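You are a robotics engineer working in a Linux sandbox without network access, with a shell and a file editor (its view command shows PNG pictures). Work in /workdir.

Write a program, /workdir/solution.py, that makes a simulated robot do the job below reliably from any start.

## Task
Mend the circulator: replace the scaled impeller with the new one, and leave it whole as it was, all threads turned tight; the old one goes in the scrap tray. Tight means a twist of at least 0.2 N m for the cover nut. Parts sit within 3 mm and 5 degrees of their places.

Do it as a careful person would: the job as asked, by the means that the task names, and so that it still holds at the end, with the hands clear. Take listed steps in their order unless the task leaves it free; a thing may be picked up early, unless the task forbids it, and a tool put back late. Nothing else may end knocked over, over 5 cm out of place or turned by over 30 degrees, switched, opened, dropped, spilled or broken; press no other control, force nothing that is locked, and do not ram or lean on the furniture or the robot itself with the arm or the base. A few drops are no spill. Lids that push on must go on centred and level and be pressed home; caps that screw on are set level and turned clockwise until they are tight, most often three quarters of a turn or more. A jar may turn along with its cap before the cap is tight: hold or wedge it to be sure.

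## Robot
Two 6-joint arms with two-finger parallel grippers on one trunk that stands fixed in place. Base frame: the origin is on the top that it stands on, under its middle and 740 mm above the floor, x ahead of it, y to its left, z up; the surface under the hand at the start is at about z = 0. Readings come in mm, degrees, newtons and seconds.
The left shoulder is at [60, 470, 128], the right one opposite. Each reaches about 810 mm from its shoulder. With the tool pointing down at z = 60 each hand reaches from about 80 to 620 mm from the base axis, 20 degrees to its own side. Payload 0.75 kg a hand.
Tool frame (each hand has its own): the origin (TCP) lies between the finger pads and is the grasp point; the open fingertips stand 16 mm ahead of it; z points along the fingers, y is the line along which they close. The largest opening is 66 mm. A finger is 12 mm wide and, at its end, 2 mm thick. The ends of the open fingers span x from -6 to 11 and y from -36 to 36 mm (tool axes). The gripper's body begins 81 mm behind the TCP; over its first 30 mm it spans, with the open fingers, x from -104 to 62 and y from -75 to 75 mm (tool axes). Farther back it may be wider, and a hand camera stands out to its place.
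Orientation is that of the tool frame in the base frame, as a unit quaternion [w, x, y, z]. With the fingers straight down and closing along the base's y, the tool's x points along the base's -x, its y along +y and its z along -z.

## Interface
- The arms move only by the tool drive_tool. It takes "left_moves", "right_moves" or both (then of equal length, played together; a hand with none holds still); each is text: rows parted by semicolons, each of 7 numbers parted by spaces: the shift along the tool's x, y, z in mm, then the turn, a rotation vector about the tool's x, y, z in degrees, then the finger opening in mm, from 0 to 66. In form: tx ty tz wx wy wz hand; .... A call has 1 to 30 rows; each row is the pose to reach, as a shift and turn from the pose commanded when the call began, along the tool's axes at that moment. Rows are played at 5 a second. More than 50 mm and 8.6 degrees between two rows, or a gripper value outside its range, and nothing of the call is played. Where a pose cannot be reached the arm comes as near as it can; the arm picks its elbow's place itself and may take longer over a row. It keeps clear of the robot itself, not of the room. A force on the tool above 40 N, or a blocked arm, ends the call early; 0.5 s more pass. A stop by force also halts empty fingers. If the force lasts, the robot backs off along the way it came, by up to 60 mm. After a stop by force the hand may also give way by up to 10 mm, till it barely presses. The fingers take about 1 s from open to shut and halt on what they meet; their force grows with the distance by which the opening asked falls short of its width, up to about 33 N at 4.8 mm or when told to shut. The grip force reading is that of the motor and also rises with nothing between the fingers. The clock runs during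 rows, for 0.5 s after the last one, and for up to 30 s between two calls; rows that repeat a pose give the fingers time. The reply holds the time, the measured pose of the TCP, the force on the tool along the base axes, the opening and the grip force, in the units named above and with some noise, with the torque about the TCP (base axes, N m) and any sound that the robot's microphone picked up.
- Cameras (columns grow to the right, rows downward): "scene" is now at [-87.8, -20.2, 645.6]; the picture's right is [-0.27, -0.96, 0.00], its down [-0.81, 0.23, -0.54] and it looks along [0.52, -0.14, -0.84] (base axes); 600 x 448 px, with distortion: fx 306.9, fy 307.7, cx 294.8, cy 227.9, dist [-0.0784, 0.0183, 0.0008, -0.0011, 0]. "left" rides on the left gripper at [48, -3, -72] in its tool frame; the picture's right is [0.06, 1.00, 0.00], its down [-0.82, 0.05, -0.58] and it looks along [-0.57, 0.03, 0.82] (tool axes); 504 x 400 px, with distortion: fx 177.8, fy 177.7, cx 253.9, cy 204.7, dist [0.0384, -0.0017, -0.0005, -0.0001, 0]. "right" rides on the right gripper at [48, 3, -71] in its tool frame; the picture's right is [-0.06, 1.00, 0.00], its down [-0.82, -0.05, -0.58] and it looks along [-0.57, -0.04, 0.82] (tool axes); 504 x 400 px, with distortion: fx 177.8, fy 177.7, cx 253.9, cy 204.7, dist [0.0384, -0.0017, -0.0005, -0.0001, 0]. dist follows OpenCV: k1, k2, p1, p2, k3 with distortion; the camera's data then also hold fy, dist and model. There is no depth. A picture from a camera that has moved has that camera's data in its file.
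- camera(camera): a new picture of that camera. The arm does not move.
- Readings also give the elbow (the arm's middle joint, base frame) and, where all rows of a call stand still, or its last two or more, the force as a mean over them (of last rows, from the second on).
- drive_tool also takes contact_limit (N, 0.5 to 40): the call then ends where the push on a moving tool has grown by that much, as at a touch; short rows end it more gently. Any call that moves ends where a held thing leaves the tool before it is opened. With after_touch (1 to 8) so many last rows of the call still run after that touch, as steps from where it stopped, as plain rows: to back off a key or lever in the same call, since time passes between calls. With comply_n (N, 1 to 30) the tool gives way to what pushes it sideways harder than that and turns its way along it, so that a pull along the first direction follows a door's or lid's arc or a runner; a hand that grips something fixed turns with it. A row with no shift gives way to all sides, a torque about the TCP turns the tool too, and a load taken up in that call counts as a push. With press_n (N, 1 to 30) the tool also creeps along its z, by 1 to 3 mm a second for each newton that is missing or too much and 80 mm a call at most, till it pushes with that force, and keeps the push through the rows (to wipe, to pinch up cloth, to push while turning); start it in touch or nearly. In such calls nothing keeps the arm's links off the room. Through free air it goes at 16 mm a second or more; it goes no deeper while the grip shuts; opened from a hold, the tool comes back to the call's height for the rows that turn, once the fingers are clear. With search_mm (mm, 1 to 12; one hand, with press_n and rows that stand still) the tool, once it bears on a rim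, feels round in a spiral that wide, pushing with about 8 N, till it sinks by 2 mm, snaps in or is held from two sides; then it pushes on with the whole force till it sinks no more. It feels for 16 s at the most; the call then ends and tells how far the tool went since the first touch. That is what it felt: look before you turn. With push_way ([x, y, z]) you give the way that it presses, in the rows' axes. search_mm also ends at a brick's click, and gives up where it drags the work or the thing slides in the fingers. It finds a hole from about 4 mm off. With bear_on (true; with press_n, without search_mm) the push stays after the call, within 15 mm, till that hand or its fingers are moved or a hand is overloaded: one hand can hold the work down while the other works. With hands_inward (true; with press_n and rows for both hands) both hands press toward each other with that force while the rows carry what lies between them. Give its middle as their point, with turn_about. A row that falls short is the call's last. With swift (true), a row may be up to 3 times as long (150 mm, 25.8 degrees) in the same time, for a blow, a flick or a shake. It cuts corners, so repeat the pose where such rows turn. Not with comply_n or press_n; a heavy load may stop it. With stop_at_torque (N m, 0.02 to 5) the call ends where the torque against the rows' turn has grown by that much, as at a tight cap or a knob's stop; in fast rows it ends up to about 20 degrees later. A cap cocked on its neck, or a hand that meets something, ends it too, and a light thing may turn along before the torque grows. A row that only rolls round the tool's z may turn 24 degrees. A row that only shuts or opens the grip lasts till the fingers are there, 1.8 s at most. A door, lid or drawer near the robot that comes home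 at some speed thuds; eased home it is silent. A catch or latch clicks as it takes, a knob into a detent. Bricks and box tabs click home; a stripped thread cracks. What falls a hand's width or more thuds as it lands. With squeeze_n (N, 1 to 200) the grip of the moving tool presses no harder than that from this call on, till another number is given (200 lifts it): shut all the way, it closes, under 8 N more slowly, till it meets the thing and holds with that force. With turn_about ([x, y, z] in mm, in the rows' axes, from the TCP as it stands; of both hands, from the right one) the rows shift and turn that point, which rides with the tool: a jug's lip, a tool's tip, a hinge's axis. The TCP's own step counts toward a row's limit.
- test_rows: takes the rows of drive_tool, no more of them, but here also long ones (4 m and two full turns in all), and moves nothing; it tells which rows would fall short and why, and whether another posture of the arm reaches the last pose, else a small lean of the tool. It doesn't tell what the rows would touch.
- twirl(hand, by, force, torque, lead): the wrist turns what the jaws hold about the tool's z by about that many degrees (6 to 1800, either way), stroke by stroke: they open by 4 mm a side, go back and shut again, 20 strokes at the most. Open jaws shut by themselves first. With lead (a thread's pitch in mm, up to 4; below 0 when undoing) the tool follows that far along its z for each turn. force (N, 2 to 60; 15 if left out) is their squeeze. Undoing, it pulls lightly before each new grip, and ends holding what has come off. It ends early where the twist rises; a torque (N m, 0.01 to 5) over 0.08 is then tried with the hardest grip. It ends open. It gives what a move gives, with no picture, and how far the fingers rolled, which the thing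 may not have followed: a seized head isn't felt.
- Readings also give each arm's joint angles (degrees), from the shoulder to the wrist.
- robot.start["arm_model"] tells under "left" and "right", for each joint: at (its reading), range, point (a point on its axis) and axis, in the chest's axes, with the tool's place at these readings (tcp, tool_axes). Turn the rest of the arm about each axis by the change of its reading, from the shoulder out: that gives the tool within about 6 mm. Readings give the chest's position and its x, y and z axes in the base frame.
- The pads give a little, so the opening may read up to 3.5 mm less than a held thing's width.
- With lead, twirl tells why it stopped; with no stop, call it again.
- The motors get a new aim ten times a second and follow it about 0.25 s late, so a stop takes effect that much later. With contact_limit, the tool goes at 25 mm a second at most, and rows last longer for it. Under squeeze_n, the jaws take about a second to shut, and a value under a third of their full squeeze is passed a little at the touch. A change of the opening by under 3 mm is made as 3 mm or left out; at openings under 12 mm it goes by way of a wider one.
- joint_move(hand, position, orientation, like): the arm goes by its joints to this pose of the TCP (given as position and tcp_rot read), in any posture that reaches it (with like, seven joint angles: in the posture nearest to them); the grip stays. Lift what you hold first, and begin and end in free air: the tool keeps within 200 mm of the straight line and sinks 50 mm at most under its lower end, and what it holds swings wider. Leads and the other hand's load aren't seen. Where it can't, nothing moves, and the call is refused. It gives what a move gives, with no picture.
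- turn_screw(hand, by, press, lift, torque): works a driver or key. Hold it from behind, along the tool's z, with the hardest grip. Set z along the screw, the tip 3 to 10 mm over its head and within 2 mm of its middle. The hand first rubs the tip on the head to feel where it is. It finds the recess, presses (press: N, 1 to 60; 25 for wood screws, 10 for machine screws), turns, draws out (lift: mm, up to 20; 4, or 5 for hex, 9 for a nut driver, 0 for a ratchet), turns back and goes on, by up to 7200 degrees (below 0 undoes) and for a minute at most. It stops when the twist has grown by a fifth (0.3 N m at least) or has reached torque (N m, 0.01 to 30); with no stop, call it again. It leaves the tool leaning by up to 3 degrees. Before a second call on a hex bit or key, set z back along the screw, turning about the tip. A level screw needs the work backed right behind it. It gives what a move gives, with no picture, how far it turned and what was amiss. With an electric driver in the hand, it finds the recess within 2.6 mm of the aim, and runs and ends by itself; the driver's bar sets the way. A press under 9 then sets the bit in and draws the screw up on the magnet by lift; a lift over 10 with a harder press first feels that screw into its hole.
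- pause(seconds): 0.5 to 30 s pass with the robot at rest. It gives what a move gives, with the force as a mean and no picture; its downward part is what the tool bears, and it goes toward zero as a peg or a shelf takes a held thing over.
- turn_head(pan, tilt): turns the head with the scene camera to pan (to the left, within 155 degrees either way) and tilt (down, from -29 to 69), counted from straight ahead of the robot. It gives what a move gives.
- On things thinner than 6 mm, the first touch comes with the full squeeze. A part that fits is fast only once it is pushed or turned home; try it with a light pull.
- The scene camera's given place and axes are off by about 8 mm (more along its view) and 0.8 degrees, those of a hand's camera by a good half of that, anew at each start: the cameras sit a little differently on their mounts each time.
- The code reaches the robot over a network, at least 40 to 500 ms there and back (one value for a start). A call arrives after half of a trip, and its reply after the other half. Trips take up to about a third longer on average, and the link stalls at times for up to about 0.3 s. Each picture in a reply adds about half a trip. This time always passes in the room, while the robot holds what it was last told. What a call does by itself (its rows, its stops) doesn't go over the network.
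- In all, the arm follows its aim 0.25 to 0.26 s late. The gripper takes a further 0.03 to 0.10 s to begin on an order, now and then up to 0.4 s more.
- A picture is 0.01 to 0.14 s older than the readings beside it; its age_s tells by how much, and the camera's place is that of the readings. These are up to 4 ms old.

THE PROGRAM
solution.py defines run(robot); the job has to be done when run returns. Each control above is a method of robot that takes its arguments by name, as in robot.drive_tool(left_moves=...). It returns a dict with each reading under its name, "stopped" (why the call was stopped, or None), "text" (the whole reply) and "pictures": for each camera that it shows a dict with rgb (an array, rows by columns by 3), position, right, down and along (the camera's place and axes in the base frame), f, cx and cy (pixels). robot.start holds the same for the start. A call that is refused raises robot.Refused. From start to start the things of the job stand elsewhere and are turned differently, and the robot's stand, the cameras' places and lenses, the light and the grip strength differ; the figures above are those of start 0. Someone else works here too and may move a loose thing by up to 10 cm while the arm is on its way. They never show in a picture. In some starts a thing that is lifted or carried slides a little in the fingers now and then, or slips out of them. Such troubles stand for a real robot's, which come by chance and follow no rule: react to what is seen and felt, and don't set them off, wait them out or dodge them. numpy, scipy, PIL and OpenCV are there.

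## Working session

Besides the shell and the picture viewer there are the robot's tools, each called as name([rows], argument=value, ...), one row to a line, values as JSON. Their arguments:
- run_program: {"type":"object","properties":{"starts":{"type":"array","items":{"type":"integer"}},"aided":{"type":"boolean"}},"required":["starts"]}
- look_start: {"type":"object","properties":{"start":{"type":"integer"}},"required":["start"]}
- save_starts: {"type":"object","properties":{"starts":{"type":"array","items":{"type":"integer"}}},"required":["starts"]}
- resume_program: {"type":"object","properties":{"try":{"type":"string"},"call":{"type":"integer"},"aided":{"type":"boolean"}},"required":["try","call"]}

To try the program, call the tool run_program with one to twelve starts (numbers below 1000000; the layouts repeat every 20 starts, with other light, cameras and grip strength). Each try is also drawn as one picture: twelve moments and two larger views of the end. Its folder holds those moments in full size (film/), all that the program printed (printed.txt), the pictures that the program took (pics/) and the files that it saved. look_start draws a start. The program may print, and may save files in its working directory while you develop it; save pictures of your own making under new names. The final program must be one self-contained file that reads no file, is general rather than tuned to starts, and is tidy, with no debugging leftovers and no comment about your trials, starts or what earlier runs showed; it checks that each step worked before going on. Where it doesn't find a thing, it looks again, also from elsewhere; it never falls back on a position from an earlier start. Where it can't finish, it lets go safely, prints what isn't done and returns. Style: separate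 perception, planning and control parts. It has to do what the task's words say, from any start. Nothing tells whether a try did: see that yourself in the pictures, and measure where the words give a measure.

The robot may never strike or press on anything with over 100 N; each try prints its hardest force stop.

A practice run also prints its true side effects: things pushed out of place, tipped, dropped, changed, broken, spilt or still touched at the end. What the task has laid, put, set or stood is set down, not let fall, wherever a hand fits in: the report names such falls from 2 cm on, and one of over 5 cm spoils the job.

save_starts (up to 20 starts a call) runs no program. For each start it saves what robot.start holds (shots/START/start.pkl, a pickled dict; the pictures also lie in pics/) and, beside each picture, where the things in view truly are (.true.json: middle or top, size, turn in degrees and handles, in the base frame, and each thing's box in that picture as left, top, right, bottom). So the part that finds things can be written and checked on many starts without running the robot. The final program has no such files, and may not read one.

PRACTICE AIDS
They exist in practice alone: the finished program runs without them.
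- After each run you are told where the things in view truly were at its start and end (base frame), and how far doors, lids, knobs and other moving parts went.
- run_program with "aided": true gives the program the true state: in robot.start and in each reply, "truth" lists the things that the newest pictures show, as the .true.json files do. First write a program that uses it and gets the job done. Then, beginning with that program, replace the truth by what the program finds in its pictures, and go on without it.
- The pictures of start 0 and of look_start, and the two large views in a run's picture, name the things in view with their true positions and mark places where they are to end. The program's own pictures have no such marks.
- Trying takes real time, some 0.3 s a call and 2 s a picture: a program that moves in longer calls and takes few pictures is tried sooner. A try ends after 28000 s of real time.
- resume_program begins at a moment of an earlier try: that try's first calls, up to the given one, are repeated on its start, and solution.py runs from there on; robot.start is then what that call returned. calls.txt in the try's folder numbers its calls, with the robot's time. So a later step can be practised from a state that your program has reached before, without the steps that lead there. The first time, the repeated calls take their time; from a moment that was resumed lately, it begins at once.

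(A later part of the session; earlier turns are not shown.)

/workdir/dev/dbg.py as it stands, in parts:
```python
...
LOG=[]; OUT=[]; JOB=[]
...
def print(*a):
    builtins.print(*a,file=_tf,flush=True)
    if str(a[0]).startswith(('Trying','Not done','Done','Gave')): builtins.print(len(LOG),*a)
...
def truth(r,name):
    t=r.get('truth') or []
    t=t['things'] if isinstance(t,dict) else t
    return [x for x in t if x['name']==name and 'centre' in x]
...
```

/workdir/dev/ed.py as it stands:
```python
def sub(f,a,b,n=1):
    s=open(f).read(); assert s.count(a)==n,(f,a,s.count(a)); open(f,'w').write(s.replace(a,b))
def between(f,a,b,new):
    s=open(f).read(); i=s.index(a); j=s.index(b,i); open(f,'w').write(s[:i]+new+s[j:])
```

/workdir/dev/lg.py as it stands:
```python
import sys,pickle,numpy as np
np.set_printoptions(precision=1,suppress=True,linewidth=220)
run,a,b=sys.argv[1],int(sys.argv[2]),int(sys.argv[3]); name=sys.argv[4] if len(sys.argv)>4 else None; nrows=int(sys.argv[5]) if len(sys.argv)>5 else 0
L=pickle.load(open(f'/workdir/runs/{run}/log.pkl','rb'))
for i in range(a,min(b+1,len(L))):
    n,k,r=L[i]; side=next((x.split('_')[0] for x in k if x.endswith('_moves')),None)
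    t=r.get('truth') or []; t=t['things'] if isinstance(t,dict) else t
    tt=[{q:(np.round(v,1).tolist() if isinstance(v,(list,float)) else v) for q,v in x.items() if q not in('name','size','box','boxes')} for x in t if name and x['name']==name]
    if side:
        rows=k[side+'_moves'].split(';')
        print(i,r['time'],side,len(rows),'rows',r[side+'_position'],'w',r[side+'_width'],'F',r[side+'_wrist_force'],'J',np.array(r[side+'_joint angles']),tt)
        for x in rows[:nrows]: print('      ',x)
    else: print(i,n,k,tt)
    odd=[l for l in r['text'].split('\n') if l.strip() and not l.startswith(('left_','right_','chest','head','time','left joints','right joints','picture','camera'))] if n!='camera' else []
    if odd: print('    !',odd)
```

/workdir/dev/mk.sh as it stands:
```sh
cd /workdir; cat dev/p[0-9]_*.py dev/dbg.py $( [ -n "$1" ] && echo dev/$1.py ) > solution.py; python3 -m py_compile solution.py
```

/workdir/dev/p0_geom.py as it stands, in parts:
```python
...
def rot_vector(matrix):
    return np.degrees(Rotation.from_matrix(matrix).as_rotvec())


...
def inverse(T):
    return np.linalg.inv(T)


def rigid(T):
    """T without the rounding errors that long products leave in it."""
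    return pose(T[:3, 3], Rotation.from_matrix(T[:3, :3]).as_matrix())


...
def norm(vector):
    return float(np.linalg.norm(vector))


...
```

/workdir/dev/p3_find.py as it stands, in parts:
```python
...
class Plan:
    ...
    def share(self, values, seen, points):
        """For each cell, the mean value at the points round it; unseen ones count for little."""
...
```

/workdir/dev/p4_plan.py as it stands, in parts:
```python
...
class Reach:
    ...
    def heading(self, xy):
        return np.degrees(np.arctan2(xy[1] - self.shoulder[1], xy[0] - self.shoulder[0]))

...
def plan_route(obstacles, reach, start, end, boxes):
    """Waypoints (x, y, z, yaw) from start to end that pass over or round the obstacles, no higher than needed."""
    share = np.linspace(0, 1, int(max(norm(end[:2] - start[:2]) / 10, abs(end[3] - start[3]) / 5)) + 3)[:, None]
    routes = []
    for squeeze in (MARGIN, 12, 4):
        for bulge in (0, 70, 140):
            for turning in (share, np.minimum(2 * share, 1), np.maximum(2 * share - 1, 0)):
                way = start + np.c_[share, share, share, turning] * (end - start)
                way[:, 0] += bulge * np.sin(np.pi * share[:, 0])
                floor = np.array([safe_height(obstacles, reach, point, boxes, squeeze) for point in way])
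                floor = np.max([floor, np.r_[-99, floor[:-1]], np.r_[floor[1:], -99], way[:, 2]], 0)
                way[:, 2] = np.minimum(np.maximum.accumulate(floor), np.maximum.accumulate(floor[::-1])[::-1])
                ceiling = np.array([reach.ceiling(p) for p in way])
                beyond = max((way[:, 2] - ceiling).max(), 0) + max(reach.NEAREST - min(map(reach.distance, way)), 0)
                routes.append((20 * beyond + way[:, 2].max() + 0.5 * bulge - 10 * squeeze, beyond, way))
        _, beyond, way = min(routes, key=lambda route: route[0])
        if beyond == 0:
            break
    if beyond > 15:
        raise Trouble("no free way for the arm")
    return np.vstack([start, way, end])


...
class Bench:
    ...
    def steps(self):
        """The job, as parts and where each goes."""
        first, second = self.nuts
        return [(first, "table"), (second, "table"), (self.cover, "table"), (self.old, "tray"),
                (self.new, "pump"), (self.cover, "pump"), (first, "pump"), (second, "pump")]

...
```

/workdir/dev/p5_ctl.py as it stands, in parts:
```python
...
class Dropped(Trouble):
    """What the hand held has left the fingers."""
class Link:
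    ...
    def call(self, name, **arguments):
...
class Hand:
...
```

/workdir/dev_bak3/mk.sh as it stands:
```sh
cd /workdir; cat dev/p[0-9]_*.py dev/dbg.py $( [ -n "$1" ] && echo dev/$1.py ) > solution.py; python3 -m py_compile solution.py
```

run_program(starts=[15,1047,2001,2102,2203,2304,2405,2506,2608,2709,2810,2911], aided=true)

```text
start 15: the program ran to its end; ended at 912 s after 530 calls; force stops 0; side effects: none; picture: runs/013_start15/film.png
truly, at the start (base frame, mm): new impeller middle [128.0, 89.0, 13.0], turned 15.0 degrees; pump cover middle [270.0, 100.0, 124.0], turned -90.0 degrees; cover nut middle [270.0, 156.0, 122.0], turned -90.0 degrees; cover nut middle [270.0, 44.0, 122.0], turned -90.0 degrees; scaled impeller middle [270.0, 100.0, 105.0], turned -90.0 degrees; scrap tray top [267.0, -149.0, 4.0], turned -18.0 degrees; leaflet middle [500.0, 227.0, 133.0], turned -99.0 degrees; scrap tray middle [267.0, -149.0, 15.0], turned -18.0 degrees
truly, at the end (base frame, mm): new impeller middle [270.0, 100.0, 105.0], turned -136.0 degrees; pump cover middle [270.0, 100.0, 124.0], turned -90.0 degrees; cover nut middle [270.0, 156.0, 122.0], turned -126.0 degrees; cover nut middle [270.0, 44.0, 122.0], turned -8.0 degrees; scaled impeller middle [267.0, -147.0, 17.0], turned -34.0 degrees; scrap tray top [267.0, -148.0, 4.0], turned -18.0 degrees; leaflet middle [500.0, 227.0, 133.0], turned -99.0 degrees; scrap tray middle [267.0, -148.0, 15.0], turned -18.0 degrees
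425 Trying again: the cover nut is not seen standing under the fingers.
531 Done: the new impeller is in, the nuts are tight and the old impeller is in the scrap tray.

start 1047: the program ran to its end; ended at 813 s after 550 calls; force stops 0; side effects: none; picture: runs/013_start1047/film.png
truly, at the start (base frame, mm): new impeller middle [166.0, -135.0, 13.0], turned 27.0 degrees; pump cover middle [120.0, 0.0, 124.0], turned -90.0 degrees; cover nut middle [120.0, 56.0, 122.0], turned -90.0 degrees; cover nut middle [120.0, -56.0, 122.0], turned -90.0 degrees; scaled impeller middle [120.0, 0.0, 105.0], turned -90.0 degrees; scrap tray top [58.0, -270.0, 4.0], turned 99.0 degrees; leaflet middle [335.0, 265.0, 133.0], turned -81.0 degrees; scrap tray middle [58.0, -270.0, 15.0], turned 99.0 degrees
truly, at the end (base frame, mm): new impeller middle [120.0, 0.0, 105.0], turned 117.0 degrees; pump cover middle [120.0, 0.0, 124.0], turned -90.0 degrees; cover nut middle [120.0, 56.0, 122.0], turned -168.0 degrees; cover nut middle [120.0, -56.0, 122.0], turned -103.0 degrees; scaled impeller middle [58.0, -270.0, 17.0], turned -93.0 degrees; scrap tray top [58.0, -269.0, 4.0], turned 99.0 degrees; leaflet middle [335.0, 265.0, 133.0], turned -81.0 degrees; scrap tray middle [58.0, -269.0, 15.0], turned 99.0 degrees
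444 Trying again: the right arm was stopped: a pose was out of its reach.
448 Trying again: the right arm was stopped: a pose was out of its reach.
551 Done: the new impeller is in, the nuts are tight and the old impeller is in the scrap tray.

start 2001: the program ran to its end; ended at 893 s after 549 calls; force stops 0; side effects: none; picture: runs/013_start2001/film.png
truly, at the start (base frame, mm): new impeller middle [194.0, -38.0, 13.0], turned 85.0 degrees; pump cover middle [270.0, 100.0, 124.0], turned -90.0 degrees; cover nut middle [270.0, 156.0, 122.0], turned -90.0 degrees; cover nut middle [270.0, 44.0, 122.0], turned -90.0 degrees; scaled impeller middle [270.0, 100.0, 105.0], turned -90.0 degrees; scrap tray top [370.0, -150.0, 4.0], turned -90.0 degrees; leaflet middle [514.0, 253.0, 133.0], turned -106.0 degrees; scrap tray middle [370.0, -150.0, 15.0], turned -90.0 degrees
truly, at the end (base frame, mm): new impeller middle [270.0, 100.0, 105.0], turned 80.0 degrees; pump cover middle [270.0, 100.0, 124.0], turned -90.0 degrees; cover nut middle [270.0, 156.0, 122.0], turned -51.0 degrees; cover nut middle [270.0, 44.0, 122.0], turned 5.0 degrees; scaled impeller middle [365.0, -149.0, 17.0], turned -86.0 degrees; scrap tray top [370.0, -150.0, 4.0], turned -90.0 degrees; leaflet middle [514.0, 253.0, 133.0], turned -106.0 degrees
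240 Trying again: the scaled impeller slipped out of the fingers.
550 Done: the new impeller is in, the nuts are tight and the old impeller is in the scrap tray.

start 2102: the program ran to its end; ended at 905 s after 535 calls; force stops 0; side effects: none; picture: runs/013_start2102/film.png
truly, at the start (base frame, mm): new impeller middle [246.0, -48.0, 13.0], turned -39.0 degrees; pump cover middle [120.0, -50.0, 124.0], turned -90.0 degrees; cover nut middle [120.0, 6.0, 122.0], turned -90.0 degrees; cover nut middle [120.0, -106.0, 122.0], turned -90.0 degrees; scaled impeller middle [120.0, -50.0, 105.0], turned -90.0 degrees; scrap tray top [220.0, -300.0, 4.0], turned -90.0 degrees; scrap tray middle [220.0, -300.0, 15.0], turned -90.0 degrees; leaflet middle [380.0, 229.0, 133.0], turned -98.0 degrees
truly, at the end (base frame, mm): new impeller middle [120.0, -50.0, 105.0], turned -49.0 degrees; pump cover middle [120.0, -50.0, 124.0], turned -90.0 degrees; cover nut middle [120.0, 6.0, 122.0], turned -110.0 degrees; cover nut middle [120.0, -106.0, 122.0], turned -155.0 degrees; scaled impeller middle [219.0, -299.0, 17.0], turned -90.0 degrees; scrap tray top [220.0, -300.0, 4.0], turned -90.0 degrees; scrap tray middle [220.0, -300.0, 15.0], turned -90.0 degrees; leaflet middle [380.0, 229.0, 133.0], turned -98.0 degrees
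536 Done: the new impeller is in, the nuts are tight and the old impeller is in the scrap tray.

start 2203: the program ran to its end; ended at 930 s after 539 calls; force stops 0; side effects: none; picture: runs/013_start2203/film.png
truly, at the start (base frame, mm): new impeller middle [272.0, 188.0, 13.0], turned -5.0 degrees; pump cover middle [220.0, 50.0, 124.0], turned -90.0 degrees; cover nut middle [220.0, 106.0, 122.0], turned -90.0 degrees; cover nut middle [220.0, -6.0, 122.0], turned -90.0 degrees; scaled impeller middle [220.0, 50.0, 105.0], turned -90.0 degrees; scrap tray top [165.0, -194.0, 4.0], turned 148.0 degrees; leaflet middle [454.0, 248.0, 133.0], turned -82.0 degrees; scrap tray middle [165.0, -194.0, 15.0], turned 148.0 degrees
truly, at the end (base frame, mm): new impeller middle [220.0, 50.0, 105.0], turned -96.0 degrees; pump cover middle [221.0, 50.0, 124.0], turned -90.0 degrees; cover nut middle [220.0, 106.0, 122.0], turned -69.0 degrees; cover nut middle [220.0, -6.0, 122.0], turned -104.0 degrees; scaled impeller middle [165.0, -195.0, 17.0], turned -55.0 degrees; scrap tray top [165.0, -194.0, 4.0], turned 148.0 degrees; leaflet middle [454.0, 248.0, 133.0], turned -82.0 degrees; scrap tray middle [165.0, -194.0, 15.0], turned 148.0 degrees
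309 Trying again: the cover is not seen standing under the fingers.
540 Done: the new impeller is in, the nuts are tight and the old impeller is in the scrap tray.

start 2304: the program ran to its end; ended at 964 s after 562 calls; force stops 0; side effects: none; picture: runs/013_start2304/film.png
truly, at the start (base frame, mm): new impeller middle [116.0, -159.0, 13.0], turned -154.0 degrees; pump cover middle [270.0, 100.0, 124.0], turned -90.0 degrees; cover nut middle [270.0, 156.0, 122.0], turned -90.0 degrees; cover nut middle [270.0, 44.0, 122.0], turned -90.0 degrees; scaled impeller middle [270.0, 100.0, 105.0], turned -90.0 degrees; scrap tray top [338.0, -56.0, 4.0], turned -88.0 degrees; scrap tray middle [338.0, -56.0, 15.0], turned -88.0 degrees; leaflet middle [559.0, 289.0, 133.0], turned -90.0 degrees
truly, at the end (base frame, mm): new impeller middle [270.0, 100.0, 105.0], turned -158.0 degrees; pump cover middle [269.0, 101.0, 124.0], turned -90.0 degrees; cover nut middle [270.0, 156.0, 122.0], turned -51.0 degrees; cover nut middle [270.0, 44.0, 122.0], turned -44.0 degrees; scaled impeller middle [339.0, -57.0, 17.0], turned -92.0 degrees; scrap tray top [338.0, -55.0, 4.0], turned -88.0 degrees; leaflet middle [559.0, 289.0, 133.0], turned -90.0 degrees
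563 Done: the new impeller is in, the nuts are tight and the old impeller is in the scrap tray.

start 2405: the program ran to its end; ended at 876 s after 468 calls; force stops 0; side effects: none; picture: runs/013_start2405/film.png
truly, at the start (base frame, mm): new impeller middle [199.0, -112.0, 13.0], turned 88.0 degrees; pump cover middle [220.0, 0.0, 124.0], turned -90.0 degrees; cover nut middle [220.0, 56.0, 122.0], turned -90.0 degrees; cover nut middle [220.0, -56.0, 122.0], turned -90.0 degrees; scaled impeller middle [220.0, 0.0, 105.0], turned -90.0 degrees; scrap tray top [176.0, -245.0, 4.0], turned -158.0 degrees; scrap tray middle [176.0, -245.0, 15.0], turned -158.0 degrees
truly, at the end (base frame, mm): new impeller middle [220.0, 0.0, 105.0], turned 167.0 degrees; pump cover middle [221.0, 0.0, 124.0], turned -90.0 degrees; cover nut middle [220.0, 56.0, 122.0], turned -46.0 degrees; cover nut middle [220.0, -56.0, 122.0], turned -175.0 degrees; scaled impeller middle [176.0, -244.0, 17.0], turned -150.0 degrees; scrap tray top [177.0, -244.0, 4.0], turned -158.0 degrees; scrap tray middle [177.0, -244.0, 15.0], turned -158.0 degrees
469 Done: the new impeller is in, the nuts are tight and the old impeller is in the scrap tray.

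start 2506: the program ran to its end; ended at 952 s after 505 calls; force stops 0; side effects: none; picture: runs/013_start2506/film.png
truly, at the start (base frame, mm): new impeller middle [109.0, -136.0, 13.0], turned -122.0 degrees; pump cover middle [220.0, 0.0, 124.0], turned -90.0 degrees; cover nut middle [220.0, 56.0, 122.0], turned -90.0 degrees; cover nut middle [220.0, -56.0, 122.0], turned -90.0 degrees; scaled impeller middle [220.0, 0.0, 105.0], turned -90.0 degrees; scrap tray top [320.0, -250.0, 4.0], turned -90.0 degrees; scrap tray middle [320.0, -250.0, 15.0], turned -90.0 degrees; leaflet middle [461.0, 102.0, 133.0], turned -103.0 degrees
truly, at the end (base frame, mm): new impeller middle [220.0, 0.0, 105.0], turned -123.0 degrees; pump cover middle [221.0, 0.0, 124.0], turned -90.0 degrees; cover nut middle [220.0, 56.0, 122.0], turned -40.0 degrees; cover nut middle [220.0, -56.0, 122.0], turned 176.0 degrees; scaled impeller middle [320.0, -248.0, 17.0], turned -90.0 degrees; scrap tray top [320.0, -250.0, 4.0], turned -90.0 degrees; scrap tray middle [320.0, -250.0, 15.0], turned -90.0 degrees
506 Done: the new impeller is in, the nuts are tight and the old impeller is in the scrap tray.

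start 2608: the program ran to its end; ended at 906 s after 511 calls; force stops 0; side effects: none; picture: runs/013_start2608/film.png
truly, at the start (base frame, mm): new impeller middle [157.0, 0.0, 13.0], turned -151.0 degrees; pump cover middle [320.0, 50.0, 124.0], turned -90.0 degrees; cover nut middle [320.0, 106.0, 122.0], turned -90.0 degrees; cover nut middle [320.0, -6.0, 122.0], turned -90.0 degrees; scaled impeller middle [320.0, 50.0, 105.0], turned -90.0 degrees; scrap tray top [345.0, -159.0, 4.0], turned 7.0 degrees; scrap tray middle [345.0, -159.0, 15.0], turned 7.0 degrees; leaflet middle [533.0, 208.0, 133.0], turned -82.0 degrees
truly, at the end (base frame, mm): new impeller middle [320.0, 50.0, 105.0], turned -139.0 degrees; pump cover middle [321.0, 51.0, 124.0], turned -90.0 degrees; cover nut middle [320.0, 106.0, 122.0], turned -54.0 degrees; cover nut middle [320.0, -6.0, 122.0], turned -43.0 degrees; scaled impeller middle [349.0, -156.0, 17.0], turned -160.0 degrees; scrap tray top [345.0, -159.0, 4.0], turned 7.0 degrees; scrap tray middle [345.0, -159.0, 15.0], turned 7.0 degrees; leaflet middle [533.0, 208.0, 133.0], turned -82.0 degrees
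171 Trying again: the cover slipped out of the fingers.
512 Done: the new impeller is in, the nuts are tight and the old impeller is in the scrap tray.

start 2709: the program ran to its end; ended at 843 s after 540 calls; force stops 0; side effects: none; picture: runs/013_start2709/film.png
truly, at the start (base frame, mm): new impeller middle [77.0, -145.0, 13.0], turned 11.0 degrees; pump cover middle [270.0, 100.0, 124.0], turned -90.0 degrees; cover nut middle [270.0, 156.0, 122.0], turned -90.0 degrees; cover nut middle [270.0, 44.0, 122.0], turned -90.0 degrees; scaled impeller middle [270.0, 100.0, 105.0], turned -90.0 degrees; scrap tray top [370.0, -150.0, 4.0], turned -90.0 degrees; scrap tray middle [370.0, -150.0, 15.0], turned -90.0 degrees; leaflet middle [535.0, 317.0, 133.0], turned -99.0 degrees
truly, at the end (base frame, mm): new impeller middle [270.0, 100.0, 105.0], turned 17.0 degrees; pump cover middle [271.0, 100.0, 124.0], turned -90.0 degrees; cover nut middle [270.0, 156.0, 122.0], turned -127.0 degrees; cover nut middle [270.0, 44.0, 122.0], turned -47.0 degrees; scaled impeller middle [369.0, -145.0, 17.0], turned -89.0 degrees; scrap tray top [370.0, -150.0, 4.0], turned -90.0 degrees; leaflet middle [535.0, 317.0, 133.0], turned -99.0 degrees
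541 Done: the new impeller is in, the nuts are tight and the old impeller is in the scrap tray.

start 2810: the program ran to its end; ended at 754 s after 474 calls; force stops 0; side effects: none; picture: runs/013_start2810/film.png
truly, at the start (base frame, mm): new impeller middle [237.0, -224.0, 13.0], turned 73.0 degrees; pump cover middle [220.0, -100.0, 124.0], turned -90.0 degrees; cover nut middle [220.0, -44.0, 122.0], turned -90.0 degrees; cover nut middle [220.0, -156.0, 122.0], turned -90.0 degrees; scaled impeller middle [220.0, -100.0, 105.0], turned -90.0 degrees; scrap tray top [88.0, -233.0, 4.0], turned 5.0 degrees; scrap tray middle [88.0, -233.0, 15.0], turned 5.0 degrees
truly, at the end (base frame, mm): new impeller middle [220.0, -100.0, 105.0], turned -175.0 degrees; pump cover middle [221.0, -99.0, 124.0], turned -90.0 degrees; cover nut middle [220.0, -44.0, 122.0], turned -175.0 degrees; cover nut middle [220.0, -156.0, 122.0], turned -20.0 degrees; scaled impeller middle [89.0, -234.0, 17.0], turned -169.0 degrees; scrap tray top [88.0, -233.0, 4.0], turned 5.0 degrees; scrap tray middle [88.0, -233.0, 15.0], turned 5.0 degrees
475 Done: the new impeller is in, the nuts are tight and the old impeller is in the scrap tray.

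start 2911: the program ran to its end; ended at 818 s after 544 calls; force stops 0; side effects: none; picture: runs/013_start2911/film.png
truly, at the start (base frame, mm): new impeller middle [132.0, -79.0, 13.0], turned -151.0 degrees; pump cover middle [320.0, 50.0, 124.0], turned -90.0 degrees; cover nut middle [320.0, 106.0, 122.0], turned -90.0 degrees; cover nut middle [320.0, -6.0, 122.0], turned -90.0 degrees; scaled impeller middle [320.0, 50.0, 105.0], turned -90.0 degrees; scrap tray top [420.0, -200.0, 4.0], turned -90.0 degrees; scrap tray middle [420.0, -200.0, 15.0], turned -90.0 degrees; leaflet middle [582.0, 188.0, 133.0], turned -79.0 degrees
truly, at the end (base frame, mm): new impeller middle [320.0, 50.0, 105.0], turned -156.0 degrees; pump cover middle [320.0, 49.0, 124.0], turned -90.0 degrees; cover nut middle [320.0, 106.0, 122.0], turned -38.0 degrees; cover nut middle [320.0, -6.0, 122.0], turned -170.0 degrees; scaled impeller middle [421.0, -200.0, 17.0], turned 88.0 degrees; scrap tray top [420.0, -200.0, 4.0], turned -90.0 degrees; scrap tray middle [420.0, -200.0, 15.0], turned -90.0 degrees
545 Done: the new impeller is in, the nuts are tight and the old impeller is in the scrap tray.
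```

```bash
cd /workdir; python3 dev/slides.py 013 | cut -c1-160 | grep -B1 '^ '; python3 dev/moves.py 013; python3 dev/lg.py 013_start2001 237 240 'scaled impeller' | cut -c1-330;  python3 dev/lg.py 013_start2608 168 171 'pump cover' | cut -c1-330; sed -n '/^\[43[0-9] /,/^\[46[0-9] /p' runs/013_start1047/trace.txt | cut -c1-220 | head -32
```

```text
013_start1047
    202 pump cover [-2.3 -9.9 -7.2]->[ -2.5 -11.4 -28.4] tilt 0->1 at [ 60.5 241.4  60.4]
--
013_start2001
    239 scaled impeller EMPTY at [155.3 -65.6  82.7]
--
013_start2608
    170 pump cover EMPTY at [163.3 146.4  66.7]
--
013_start2810
    166 pump cover [  0.5   1.2 -11. ]->[ -0.3   1.  -18.4] tilt 0->1 at [ 220.3 -101.   155.4]
013_start2911
    286 new impeller [ 1.9  5.5 -9.5]->[  2.8   5.3 -14.6] tilt 1->2 at [129.2 -86.3  34.6]
013_start15 222 390.9 cover nut [172. -38.   8.] -> [228. -14.   8.] by 61 rel pump [ -42. -114.] hand [ 250. -443.  339.]
013_start2102 222 None new impeller [246. -48.  13.] -> [ 258. -107.   13.] by 60 rel pump [138. -57.] hand [121. -46. 140.]
013_start2203 307 514.0 pump cover [ 49. 230.  18.] -> [112. 260.  18.] by 70 rel pump [-108.  210.] hand [ 54. 239.  75.]
237 398.7 right 4 rows [128.2, -57.9, 33.4] w 15.1 F [0.4, -0.6, -6.7] J [81.  23.8  0.  95.4 -0.8 66.4 77.9] [{'centre': [114.0, -44.0, 19.0], 'yaw': -89.0, 'tilt': 0, 'foot_top_z': [6.0, 32.0]}]
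238 399.8 right 2 rows [128.2, -56.6, 41.2] w 15.1 F [0.5, 0.4, -6.8] J [81.  23.   0.  95.  -0.7 67.2 77.9] [{'centre': [114.0, -43.0, 27.0], 'yaw': -89.0, 'tilt': 0, 'foot_top_z': [13.0, 40.0]}]
239 401.8 right 18 rows [155.3, -65.6, 82.7] w 0.0 F [1.5, 2.5, 0.1] J [77.4 18.9  0.  92.9 -1.6 73.1 74.6] [{'centre': [113.0, -45.0, 13.0], 'yaw': -87.0, 'tilt': 0, 'foot_top_z': [0.0, 26.0]}]
    ! ['stopped in row 4 (right hand): the held thing left the tool; the commanded pose is now the measured one']
240 403.1 right 1 rows [154.7, -66.3, 82.8] w 33.0 F [-0.5, -0.7, -0.2] J [77.4 18.9  0.  92.8 -1.4 73.3 74.6] [{'centre': [113.0, -45.0, 13.0], 'yaw': -87.0, 'tilt': 0, 'foot_top_z': [0.0, 26.0]}]
168 325.6 left 2 rows [316.6, 47.3, 182.9] w 25.8 F [-2.5, 1.5, -5.8] J [58.  27.   0.  60.2  1.7 91.2 58.3] [{'centre': [320.0, 49.0, 169.0], 'yaw': -90.0, 'tilt': 0, 'foot_top_z': [151.0, 187.0]}]
169 camera {'camera': 'scene'} [{'centre': [320.0, 49.0, 169.0], 'yaw': -90.0, 'tilt': 0, 'foot_top_z': [151.0, 187.0]}]
170 331.4 left 16 rows [163.3, 146.4, 66.7] w 0.0 F [1.4, -1.5, -0.4] J [ 71.5   4.    0.  117.5   1.5  57.5  71.4] [{'centre': [196.0, 131.0, 18.0], 'yaw': -98.0, 'tilt': 0, 'foot_top_z': [0.0, 36.0]}]
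    ! ['stopped in row 15 (left hand): the held thing left the tool; the commanded pose is now the measured one']
171 333.0 left 1 rows [163.5, 146.4, 66.8] w 43.9 F [0.5, 2.3, -0.4] J [ 71.5   4.    0.  117.5   1.5  57.5  71.4] [{'centre': [196.0, 131.0, 18.0], 'yaw': -98.0, 'tilt': 0, 'foot_top_z': [0.0, 36.0]}]
```

```bash
cd /workdir; python3 dev/lg.py 013_start2608 170 170 '' 16 | cut -c1-130 | tail -17; grep -n -B12 -A14 'out of its reach' runs/013_start1047/trace.txt | cut -d- -f2- | cut -c1-220 | head -44
```

```text
       9.27 6.52 -8.92 -1.77 1.40 0.01 0.00
        25.76 17.23 -9.70 -1.77 1.40 -0.04 0.00
        42.25 27.94 -10.49 -1.77 1.40 -0.09 0.00
        58.74 38.65 -11.28 -1.77 1.40 -0.14 0.00
        75.23 49.36 -12.06 -1.77 1.40 -0.20 0.00
        91.72 60.07 -12.85 -1.77 1.40 -0.25 0.00
        100.41 66.50 0.83 -1.77 1.40 -0.27 0.00
        111.60 74.31 9.72 -1.77 1.40 -0.31 0.00
        114.77 77.45 28.89 -1.77 1.40 -0.32 0.00
        117.94 80.60 48.05 -1.77 1.40 -0.33 0.00
        121.44 83.95 67.11 -1.78 1.40 -0.34 0.00
        125.46 87.63 86.02 -1.78 1.40 -0.35 0.00
        132.81 93.32 101.88 -1.78 1.40 -0.37 0.00
        147.23 103.14 109.23 -1.78 1.40 -0.42 0.00
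        160.16 112.21 120.68 -1.78 1.40 -0.46 0.00
        160.16 112.21 120.68 -1.78 1.40 -0.46 0.00
    ! ['stopped in row 15 (left hand): the held thing left the tool; the commanded pose is now the measured one']
[426 t614]  take_from_table right cover nut[  25. -118.    0.]
   427    travel left [250. 442.] 330 0 -> None at [240.6 443.8 323.7] 1 w42.5 F[-4.3, -1.1, -6.9]
   428   travel right [  25. -118.] 200.0 -> None at [  28.5 -122.5  196.7] -39 w42.2 F[1.7, -7.6, -1.6]
      fit_standing 429 0.80 n103 d[-0.7 -0.8  1.5] [-0. -0.  0.]
      fit_standing 429 0.18 n24 d[-14.3  -4.2  -0.8] [-0. -0. -0.]
   429   spot . cover nut[  25. -118.    0.] 0.5 -> [  24.4 -119.2    0. ]@180 
   431   travel right [  24. -119.] 53.0 255.8 -> None at [  29.8 -119.    53.7] 255 w42.2 F[1.2, 0.8, 3.0]
      fit_standing 432 0.83 n107 d[-0.3 -0.8  1. ] [0.  0.2 0. ]
   439   slide [  24.7 -118.4   22. ]@-104 8 -> True at [  24.4 -119.2   20.9] 256 w42.2 F[0.4, -6.0, 1.6]
   442   slide [  24.4 -119.2   35. ]@-105 8 10 -> True at [  24.2 -119.8   35.1] 256 w24.4 F[-0.5, 0.4, -4.9]
[443 t642]  insert right
  ! 443 645.1 ['right hand out of reach, approached as far as the arm can: row 10 (row 10: joint 6 at its end (1 is at the shoulder); short by 9.0 mm and 0.0 degrees)']
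46.] 169.0 1.4 the right arm was stopped: a pose was out of its reach
197:Trying again: the right arm was stopped: a pose was out of its reach.
[444 t645] recover 
  ! 447 649.1 ['right hand out of reach, approached as far as the arm can: row 1 (row 1: joint 6 at its end (1 is at the shoulder); short by 8.0 mm and 1.0 degrees)']
97.3 175.7]@-104 10 10 the right arm was stopped: a pose was out of its reach
201:Trying again: the right arm was stopped: a pose was out of its reach.
[448 t649] recover 
   451  slide [120.6 -95.9 208.4]@-105 10 10 -> True at [119.8 -96.  208.4] 256 w24.4 F[0.6, -1.5, -4.9]
[452 t654] stage cover nut[  25. -118.    1.] pump
[452 t654]  insert right
   453   travel right [124. -46.] 169.0 1.4 -> None at [129.2 -51.9 171.6] 1 w24.4 F[0.9, 1.5, 3.9]
      fit_held 454 0.91 n77 d[-0.  -0.1 -0.3] [-0.3  0.2  0. ] hold [ 1.1 -0.  20.2] [ -0.2   0.7 -75.4]
      fit_pump 454 0.83 n370 d[-0.8  0.5  1. ] [ 0.1 -0.1 -0.1]
      fit_held 456 0.87 n74 d[-0.   0.  -0.1] [-0.2  0.1  0. ] hold [ 1.1 -0.  20.3] [ -0.3   0.9 -75.4]
      fit_pump 456 0.84 n309 d[ 0.3 -0.2  0. ] [-0.1  0.1  0. ]
   467   slide [124.7 -45.7 132.3]@1 3.5 -> False at [124.8 -45.6 140.5] 2 w24.2 F[-1.6, -4.1, -0.8]
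[469 t676]  screw_on right cover nut[124. -46. 120.]
   468   sweep_for right cover nut[124. -46. 120.] -> (-83.6,126.4) at [125.7 -46.  140.2] 2 w42.2 F[-0.7, -3.8, 0.7]
stroke 209.18532412353818 False [-0.07, 0.07, 0.14] [123.92 -45.56 140.68] 32.6 [-168.0, 79.0]
stroke 209.35151601306254 False [-0.24, 0.0, 0.15] [124.02 -45.16 139.18] 33.1 [-168.0, -130.0]
```

```bash
cd /workdir/dev; python3 - <<'E'
from ed import *
sub('p4_plan.py','''                way[:, 0] += bulge * np.sin(np.pi * share[:, 0])
''','''                way[:, 0] += bulge * np.sin(np.pi * share[:, 0])
                headings = np.array([reach.heading(point) for point in way])
                way[:, 3] = headings + np.clip(way[:, 3] - headings, -reach.ROLL, reach.ROLL)
''')
E
cat > drop.py <<'E'


# practice harness: lets go of the load at random moments of a carry
RNG=[None]; RATE=1/70; NDROP=[0]
_play=Hand.play
def _p(self,poses,**k):
    if RNG[0] is None: RNG[0]=np.random.default_rng(int(abs(self.link.robot.start['left_position'][0]*10)+self.link.robot.start['pictures']['scene']['rgb'][::7,::7].sum()))
    if self.load and self.opening==0:
        prev=self.command
        for i,T in enumerate(poses):
            if norm(T[:3,3]-prev[:3,3])>3 and RNG[0].random()<RATE:
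                part=self.load; self.load=None
                rows=list(poses[:i+3]); steps=[inverse(self.command)@T for T in rows][-30:] if len(rows)<=30 else None
                if steps is None: self.load=part; break
                ops=[0]*i+[part.kind.width+14]*3
                text='; '.join(' '.join(f'{v:.2f}' for v in (*T[:3,3],*rot_vector(T[:3,:3]),o)) for T,o in zip(steps,ops))
                r=self.link.call('drive_tool',**{f'{self.side}_moves':text}); self.command=self.read if r['stopped'] else rigid(self.command@steps[-1])
                _play(self,[self.command]); self.link.call('pause',seconds=2)
                name={'cover':'pump cover'}.get(part.name,part.name); at=T[:3,3]+self.shift
                seen=truth(self.link.call('camera',camera='scene'),name)+truth(self.link.call('camera',camera=self.side),name)
                x=min(seen,key=lambda x:norm(np.array(x['centre'])[:2]-at[:2]),default=None); p=JOB[0].bench.pump[:3,3]
                builtins.print(len(LOG),'DROP',part.name,'from',(at-p).round(),'->',x and ((np.array(x['centre'])-p).round(),x['tilt']))
                self.load=part
                raise Dropped('dropped by the harness')
            prev=T
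    return _play(self,poses,**k)
Hand.play=_p
ATTEMPTS=6
E
sh mk.sh drop
```

```text
(no output)
```

run_program(starts=[3000,3001,3002,3003,3005,3008,3010,3012,3014,3016], aided=true)

```text
start 3000: the program ran to its end; ended at 2080 s after 1023 calls; force stops 0; side effects: none; picture: runs/014_start3000/film.png
truly, at the start (base frame, mm): new impeller middle [194.0, -33.0, 13.0], turned 66.0 degrees; pump cover middle [270.0, 100.0, 124.0], turned -90.0 degrees; cover nut middle [270.0, 156.0, 122.0], turned -90.0 degrees; cover nut middle [270.0, 44.0, 122.0], turned -90.0 degrees; scaled impeller middle [270.0, 100.0, 105.0], turned -90.0 degrees; scrap tray top [267.0, -172.0, 4.0], turned 152.0 degrees; scrap tray middle [267.0, -172.0, 15.0], turned 152.0 degrees; leaflet middle [592.0, 248.0, 133.0], turned -96.0 degrees
truly, at the end (base frame, mm): new impeller middle [270.0, 100.0, 105.0], turned 80.0 degrees; pump cover middle [269.0, 99.0, 124.0], turned -90.0 degrees; cover nut middle [270.0, 156.0, 122.0], turned -62.0 degrees; cover nut middle [270.0, 44.0, 122.0], turned 128.0 degrees; scaled impeller middle [270.0, -174.0, 17.0], turned -42.0 degrees; scrap tray top [267.0, -172.0, 4.0], turned 152.0 degrees; scrap tray middle [267.0, -172.0, 15.0], turned 152.0 degrees
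173 DROP cover from [ -0.  -2. 163.] -> (array([ -1.,  -8., 125.]), 0)
173 Trying again: dropped by the harness.
280 DROP new impeller from [-54. -98. 112.] -> (array([ -65., -112.,   13.]), 0)
280 Trying again: dropped by the harness.
294 Trying again: the new impeller is not seen standing under the fingers.
491 DROP cover nut from [-96. -59.  80.] -> (array([-156.,  -50.,    8.]), 180)
491 Trying again: dropped by the harness.
610 Trying again: a cover nut does not get tight.
708 Trying again: a cover nut does not get tight.
812 Trying again: a cover nut does not get tight.
919 Trying again: a cover nut does not get tight.
1018 Trying again: a cover nut does not get tight.
1018 Gave up: the cover nut did not get to the pump.
1024 Not done: bringing the cover nut to the pump.

start 3001: the program ran to its end; ended at 921 s after 536 calls; force stops 0; side effects: none; picture: runs/014_start3001/film.png
truly, at the start (base frame, mm): new impeller middle [194.0, -38.0, 13.0], turned 85.0 degrees; pump cover middle [270.0, 100.0, 124.0], turned -90.0 degrees; cover nut middle [270.0, 156.0, 122.0], turned -90.0 degrees; cover nut middle [270.0, 44.0, 122.0], turned -90.0 degrees; scaled impeller middle [270.0, 100.0, 105.0], turned -90.0 degrees; scrap tray top [370.0, -150.0, 4.0], turned -90.0 degrees; leaflet middle [514.0, 253.0, 133.0], turned -106.0 degrees; scrap tray middle [370.0, -150.0, 15.0], turned -90.0 degrees
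truly, at the end (base frame, mm): new impeller middle [270.0, 100.0, 105.0], turned 78.0 degrees; pump cover middle [271.0, 100.0, 124.0], turned -89.0 degrees; cover nut middle [270.0, 156.0, 122.0], turned -51.0 degrees; cover nut middle [270.0, 44.0, 122.0], turned -46.0 degrees; scaled impeller middle [366.0, -149.0, 17.0], turned -80.0 degrees; scrap tray top [370.0, -150.0, 4.0], turned -90.0 degrees; leaflet middle [514.0, 253.0, 133.0], turned -106.0 degrees
141 DROP cover nut from [-139.  -68.   24.] -> (array([-132.,  -66.,    8.]), 0)
141 Trying again: dropped by the harness.
155 DROP cover nut from [-139.  -69.   32.] -> (array([-134.,  -70.,    8.]), 0)
155 Trying again: dropped by the harness.
537 Done: the new impeller is in, the nuts are tight and the old impeller is in the scrap tray.

start 3002: the program ran to its end; ended at 593 s after 377 calls; force stops 0; side effects: none; picture: runs/014_start3002/film.png
truly, at the start (base frame, mm): new impeller middle [246.0, -48.0, 13.0], turned -39.0 degrees; pump cover middle [120.0, -50.0, 124.0], turned -90.0 degrees; cover nut middle [120.0, 6.0, 122.0], turned -90.0 degrees; cover nut middle [120.0, -106.0, 122.0], turned -90.0 degrees; scaled impeller middle [120.0, -50.0, 105.0], turned -90.0 degrees; scrap tray top [220.0, -300.0, 4.0], turned -90.0 degrees; scrap tray middle [220.0, -300.0, 15.0], turned -90.0 degrees; leaflet middle [380.0, 229.0, 133.0], turned -98.0 degrees
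truly, at the end (base frame, mm): new impeller middle [246.0, -48.0, 13.0], turned -39.0 degrees; pump cover middle [357.0, -89.0, 18.0], turned -97.0 degrees; cover nut middle [90.0, 99.0, 8.0], turned -12.0 degrees; cover nut middle [75.0, -198.0, 8.0], turned -101.0 degrees; scaled impeller middle [140.0, -82.0, 119.0], turned -74.0 degrees; scrap tray top [220.0, -300.0, 4.0], turned -90.0 degrees; leaflet middle [380.0, 229.0, 133.0], turned -98.0 degrees; scrap tray middle [220.0, -300.0, 15.0], turned -90.0 degrees
216 DROP cover from [269. -44.  64.] -> (array([241., -43.,  18.]), 0)
216 Trying again: dropped by the harness.
249 DROP scaled impeller from [ 21. -51. 191.] -> (array([ 24., -36., 119.]), 0)
249 Trying again: dropped by the harness.
277 Trying again: there is no room for the fingers round the scaled impeller.
306 Trying again: the scaled impeller was not found.
330 Trying again: the scaled impeller was not found.
354 Trying again: the scaled impeller was not found.
378 Trying again: the scaled impeller was not found.
378 Gave up: the scaled impeller did not get to the tray.
378 Not done: bringing the scaled impeller to the tray.
378 Not done: bringing the new impeller to the pump.
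378 Not done: bringing the cover to the pump.
378 Not done: bringing the cover nut to the pump.
378 Not done: bringing the cover nut to the pump.

start 3003: the program ran to its end; ended at 604 s after 438 calls; force stops 0; side effects: none; picture: runs/014_start3003/film.png
truly, at the start (base frame, mm): new impeller middle [272.0, 188.0, 13.0], turned -5.0 degrees; pump cover middle [220.0, 50.0, 124.0], turned -90.0 degrees; cover nut middle [220.0, 106.0, 122.0], turned -90.0 degrees; cover nut middle [220.0, -6.0, 122.0], turned -90.0 degrees; scaled impeller middle [220.0, 50.0, 105.0], turned -90.0 degrees; scrap tray top [165.0, -194.0, 4.0], turned 148.0 degrees; leaflet middle [454.0, 248.0, 133.0], turned -82.0 degrees; scrap tray middle [165.0, -194.0, 15.0], turned 148.0 degrees
truly, at the end (base frame, mm): new impeller middle [221.0, 69.0, 123.0], turned -97.0 degrees; pump cover middle [234.0, 309.0, 18.0], turned -94.0 degrees; cover nut middle [156.0, 185.0, 8.0], turned 71.0 degrees; cover nut middle [53.0, 21.0, 13.0], turned -22.0 degrees; scaled impeller middle [165.0, -194.0, 17.0], turned -50.0 degrees; scrap tray top [165.0, -194.0, 4.0], turned 148.0 degrees; leaflet middle [454.0, 248.0, 133.0], turned -82.0 degrees; scrap tray middle [165.0, -194.0, 15.0], turned 148.0 degrees
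138 DROP cover nut from [-42. -17. 192.] -> (array([-170.,  -37.,   13.]), 90)
138 Trying again: dropped by the harness.
302 DROP new impeller from [  0.   0. 162.] -> (array([ -2.,  11., 123.]), 9)
302 Trying again: dropped by the harness.
335 Trying again: the new impeller was not found.
361 Trying again: the new impeller was not found.
387 Trying again: the new impeller was not found.
413 Trying again: the new impeller was not found.
439 Trying again: the new impeller was not found.
439 Gave up: the new impeller did not get to the pump.
439 Not done: bringing the new impeller to the pump.
439 Not done: bringing the cover to the pump.
439 Not done: bringing the cover nut to the pump.
439 Not done: bringing the cover nut to the pump.

start 3005: the program ran to its end; ended at 817 s after 536 calls; force stops 0; side effects: none; picture: runs/014_start3005/film.png
truly, at the start (base frame, mm): new impeller middle [199.0, -112.0, 13.0], turned 88.0 degrees; pump cover middle [220.0, 0.0, 124.0], turned -90.0 degrees; cover nut middle [220.0, 56.0, 122.0], turned -90.0 degrees; cover nut middle [220.0, -56.0, 122.0], turned -90.0 degrees; scaled impeller middle [220.0, 0.0, 105.0], turned -90.0 degrees; scrap tray top [176.0, -245.0, 4.0], turned -158.0 degrees; leaflet middle [490.0, 117.0, 133.0], turned -106.0 degrees; scrap tray middle [176.0, -245.0, 15.0], turned -158.0 degrees
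truly, at the end (base frame, mm): new impeller middle [220.0, 0.0, 105.0], turned 168.0 degrees; pump cover middle [219.0, 0.0, 124.0], turned -90.0 degrees; cover nut middle [220.0, 56.0, 122.0], turned -51.0 degrees; cover nut middle [220.0, -56.0, 122.0], turned 176.0 degrees; scaled impeller middle [175.0, -244.0, 17.0], turned -147.0 degrees; scrap tray top [176.0, -245.0, 4.0], turned -158.0 degrees; scrap tray middle [176.0, -245.0, 15.0], turned -158.0 degrees
303 DROP cover from [  0.   1. 167.] -> (array([ -3.,  -2., 124.]), 0)
303 Trying again: dropped by the harness.
537 Done: the new impeller is in, the nuts are tight and the old impeller is in the scrap tray.

start 3008: the program ran to its end; ended at 505 s after 349 calls; force stops 0; side effects: mend worn was dropped, not set down; picture: runs/014_start3008/film.png
truly, at the start (base frame, mm): new impeller middle [157.0, 0.0, 13.0], turned -151.0 degrees; pump cover middle [320.0, 50.0, 124.0], turned -90.0 degrees; cover nut middle [320.0, 106.0, 122.0], turned -90.0 degrees; cover nut middle [320.0, -6.0, 122.0], turned -90.0 degrees; scaled impeller middle [320.0, 50.0, 105.0], turned -90.0 degrees; scrap tray top [345.0, -159.0, 4.0], turned 7.0 degrees; scrap tray middle [345.0, -159.0, 15.0], turned 7.0 degrees; leaflet middle [533.0, 208.0, 133.0], turned -82.0 degrees
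truly, at the end (base frame, mm): new impeller middle [157.0, 0.0, 13.0], turned -151.0 degrees; pump cover middle [217.0, 103.0, 18.0], turned -91.0 degrees; cover nut middle [282.0, 197.0, 8.0], turned 117.0 degrees; cover nut middle [209.0, -72.0, 8.0], turned -153.0 degrees; scaled impeller middle [232.0, 62.0, 33.0], turned -103.0 degrees; scrap tray top [345.0, -159.0, 4.0], turned 7.0 degrees; leaflet middle [533.0, 208.0, 133.0], turned -82.0 degrees; scrap tray middle [345.0, -159.0, 15.0], turned 7.0 degrees
75 DROP cover nut from [-40. 149.  22.] -> (array([-34., 148.,   8.]), 0)
75 Trying again: dropped by the harness.
192 DROP cover from [-112.   57.  182.] -> (array([-100.,   55.,   18.]), 0)
192 Trying again: dropped by the harness.
224 DROP scaled impeller from [-87.  11. 168.] -> (array([-85.,  14.,  33.]), 90)
224 Trying again: dropped by the harness.
254 Trying again: the scaled impeller was not found.
278 Trying again: the scaled impeller was not found.
302 Trying again: the scaled impeller was not found.
326 Trying again: the scaled impeller was not found.
350 Trying again: the scaled impeller was not found.
350 Gave up: the scaled impeller did not get to the tray.
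350 Not done: bringing the scaled impeller to the tray.
350 Not done: bringing the new impeller to the pump.
350 Not done: bringing the cover to the pump.
350 Not done: bringing the cover nut to the pump.
350 Not done: bringing the cover nut to the pump.

start 3010: the program ran to its end; ended at 775 s after 533 calls; force stops 0; side effects: none; picture: runs/014_start3010/film.png
truly, at the start (base frame, mm): new impeller middle [238.0, -224.0, 13.0], turned 73.0 degrees; pump cover middle [220.0, -100.0, 124.0], turned -90.0 degrees; cover nut middle [220.0, -44.0, 122.0], turned -90.0 degrees; cover nut middle [220.0, -156.0, 122.0], turned -90.0 degrees; scaled impeller middle [220.0, -100.0, 105.0], turned -90.0 degrees; scrap tray top [88.0, -233.0, 4.0], turned 5.0 degrees
truly, at the end (base frame, mm): new impeller middle [220.0, -100.0, 105.0], turned 13.0 degrees; pump cover middle [220.0, -99.0, 124.0], turned -90.0 degrees; cover nut middle [220.0, -44.0, 122.0], turned 178.0 degrees; cover nut middle [220.0, -156.0, 122.0], turned 53.0 degrees; scaled impeller middle [87.0, -232.0, 17.0], turned -156.0 degrees; scrap tray top [88.0, -233.0, 4.0], turned 5.0 degrees; scrap tray middle [88.0, -233.0, 15.0], turned 5.0 degrees
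138 DROP cover nut from [ 23. -93. 166.] -> (array([-57., 133.,   8.]), 0)
138 Trying again: dropped by the harness.
244 DROP new impeller from [  16. -114.  158.] -> (array([  19., -119.,   13.]), 0)
244 Trying again: dropped by the harness.
534 Done: the new impeller is in, the nuts are tight and the old impeller is in the scrap tray.

start 3012: the program ran to its end; ended at 813 s after 550 calls; force stops 0; side effects: none; picture: runs/014_start3012/film.png
truly, at the start (base frame, mm): new impeller middle [147.0, -162.0, 13.0], turned 53.0 degrees; pump cover middle [320.0, 50.0, 124.0], turned -90.0 degrees; cover nut middle [320.0, 106.0, 122.0], turned -90.0 degrees; cover nut middle [320.0, -6.0, 122.0], turned -90.0 degrees; scaled impeller middle [320.0, 50.0, 105.0], turned -90.0 degrees; scrap tray top [390.0, -86.0, 4.0], turned 3.0 degrees; scrap tray middle [390.0, -86.0, 15.0], turned 3.0 degrees; leaflet middle [564.0, 220.0, 133.0], turned -92.0 degrees
truly, at the end (base frame, mm): new impeller middle [320.0, 51.0, 105.0], turned -108.0 degrees; pump cover middle [320.0, 51.0, 124.0], turned -90.0 degrees; cover nut middle [323.0, 146.0, 8.0], turned -3.0 degrees; cover nut middle [218.0, -67.0, 8.0], turned -129.0 degrees; scaled impeller middle [393.0, -85.0, 17.0], turned -169.0 degrees; scrap tray top [390.0, -86.0, 4.0], turned 3.0 degrees; leaflet middle [564.0, 220.0, 133.0], turned -92.0 degrees
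180 DROP cover from [ -1.   0. 139.] -> (array([ -2.,  -8., 125.]), 0)
180 Trying again: dropped by the harness.
190 DROP cover from [-130.   24.  178.] -> (array([-124.,   15.,   18.]), 0)
190 Trying again: dropped by the harness.
252 DROP scaled impeller from [-179. -103.   52.] -> (array([-181., -109.,   13.]), 0)
252 Trying again: dropped by the harness.
356 DROP new impeller from [-96. -54. 102.] -> (array([-109.,  -70.,   17.]), 11)
356 Trying again: dropped by the harness.
484 DROP cover nut from [  0.  77. 181.] -> (array([ 1., 89.,  8.]), 0)
484 Trying again: dropped by the harness.
499 Trying again: there is no room for the fingers round the cover nut.
511 Trying again: there is no room for the fingers round the cover nut.
522 Trying again: there is no room for the fingers round the cover nut.
533 Trying again: there is no room for the fingers round the cover nut.
544 Trying again: there is no room for the fingers round the cover nut.
544 Gave up: the cover nut did not get to the pump.
551 Not done: bringing the cover nut to the pump.
551 Not done: bringing the cover nut to the pump.

start 3014: the program ran to its end; ended at 1015 s after 745 calls; force stops 0; side effects: none; picture: runs/014_start3014/film.png
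truly, at the start (base frame, mm): new impeller middle [300.0, 163.0, 13.0], turned -19.0 degrees; pump cover middle [170.0, 100.0, 124.0], turned -90.0 degrees; cover nut middle [170.0, 156.0, 122.0], turned -90.0 degrees; cover nut middle [170.0, 44.0, 122.0], turned -90.0 degrees; scaled impeller middle [170.0, 100.0, 105.0], turned -90.0 degrees; scrap tray top [270.0, -150.0, 4.0], turned -90.0 degrees; scrap tray middle [270.0, -150.0, 15.0], turned -90.0 degrees; leaflet middle [490.0, 218.0, 133.0], turned -92.0 degrees
truly, at the end (base frame, mm): new impeller middle [170.0, 100.0, 105.0], turned -53.0 degrees; pump cover middle [169.0, 100.0, 124.0], turned -90.0 degrees; cover nut middle [170.0, 156.0, 122.0], turned -44.0 degrees; cover nut middle [155.0, -33.0, 13.0], turned -23.0 degrees; scaled impeller middle [272.0, -149.0, 17.0], turned -65.0 degrees; scrap tray top [271.0, -149.0, 4.0], turned -90.0 degrees; leaflet middle [490.0, 218.0, 133.0], turned -92.0 degrees; scrap tray middle [271.0, -149.0, 15.0], turned -90.0 degrees
249 Trying again: the scaled impeller slipped out of the fingers.
329 DROP new impeller from [ -2.   3. 120.] -> (array([ -0.,   5., 105.]), 0)
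329 Trying again: dropped by the harness.
397 DROP cover from [ -6.   3. 130.] -> (array([  1.,   6., 124.]), 0)
397 Trying again: dropped by the harness.
413 DROP cover from [ -6.  -1. 167.] -> (array([ -1.,   4., 124.]), 0)
413 Trying again: dropped by the harness.
489 DROP cover nut from [ -9. 157.  41.] -> (array([-10., 164.,   8.]), 0)
489 Trying again: dropped by the harness.
606 DROP cover nut from [ -23. -142.   90.] -> (array([ -15., -128.,   13.]), 90)
606 Trying again: dropped by the harness.
634 Trying again: the cover nut is not seen standing under the fingers.
662 Trying again: the cover nut is not seen standing under the fingers.
691 Trying again: the cover nut was not found.
717 Trying again: there is no room for the fingers round the cover nut.
746 Trying again: the cover nut was not found.
746 Gave up: the cover nut did not get to the pump.
746 Not done: bringing the cover nut to the pump.

start 3016: the program ran to its end; ended at 1442 s after 778 calls; force stops 0; side effects: none; picture: runs/014_start3016/film.png
truly, at the start (base frame, mm): new impeller middle [139.0, -230.0, 13.0], turned -55.0 degrees; pump cover middle [170.0, -100.0, 124.0], turned -90.0 degrees; cover nut middle [170.0, -44.0, 122.0], turned -90.0 degrees; cover nut middle [170.0, -156.0, 122.0], turned -90.0 degrees; scaled impeller middle [170.0, -100.0, 105.0], turned -90.0 degrees; scrap tray top [270.0, -350.0, 4.0], turned -90.0 degrees; scrap tray middle [270.0, -350.0, 15.0], turned -90.0 degrees
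truly, at the end (base frame, mm): new impeller middle [170.0, -100.0, 105.0], turned 21.0 degrees; pump cover middle [170.0, -100.0, 124.0], turned -91.0 degrees; cover nut middle [170.0, -44.0, 122.0], turned -20.0 degrees; cover nut middle [54.0, -206.0, 8.0], turned -159.0 degrees; scaled impeller middle [268.0, -348.0, 17.0], turned -87.0 degrees; scrap tray top [270.0, -350.0, 4.0], turned -90.0 degrees; scrap tray middle [270.0, -350.0, 15.0], turned -90.0 degrees
69 DROP cover nut from [ 12.  78. 181.] -> (array([ 54., 156.,   8.]), 180)
69 Trying again: dropped by the harness.
141 DROP cover nut from [-120. -108.   23.] -> (array([-116., -105.,    8.]), 0)
141 Trying again: dropped by the harness.
191 DROP cover from [ 258. -199.   37.] -> (array([ 261., -196.,   18.]), 0)
191 Trying again: dropped by the harness.
238 DROP scaled impeller from [  94. -244.   46.] -> (array([  98., -245.,   17.]), 0)
238 Trying again: dropped by the harness.
286 Trying again: the cover is not seen standing under the fingers.
317 DROP cover from [ 187. -185.  102.] -> (array([ 209., -202.,   18.]), 0)
317 Trying again: dropped by the harness.
358 DROP cover from [ -3.   1. 145.] -> (array([ -1.,   3., 124.]), 0)
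358 Trying again: dropped by the harness.
363 DROP cover from [ -3.   4. 161.] -> (array([ -0.,   3., 124.]), 0)
363 Trying again: dropped by the harness.
452 Trying again: the fingers did not close on the cover nut.
468 Trying again: the fingers did not close on the cover nut.
484 Trying again: the fingers did not close on the cover nut.
572 Trying again: a cover nut does not get tight.
677 Trying again: a cover nut does not get tight.
772 Trying again: a cover nut does not get tight.
772 Gave up: the cover nut did not get to the pump.
779 Not done: bringing the cover nut to the pump.
779 Not done: bringing the cover nut to the pump.
```

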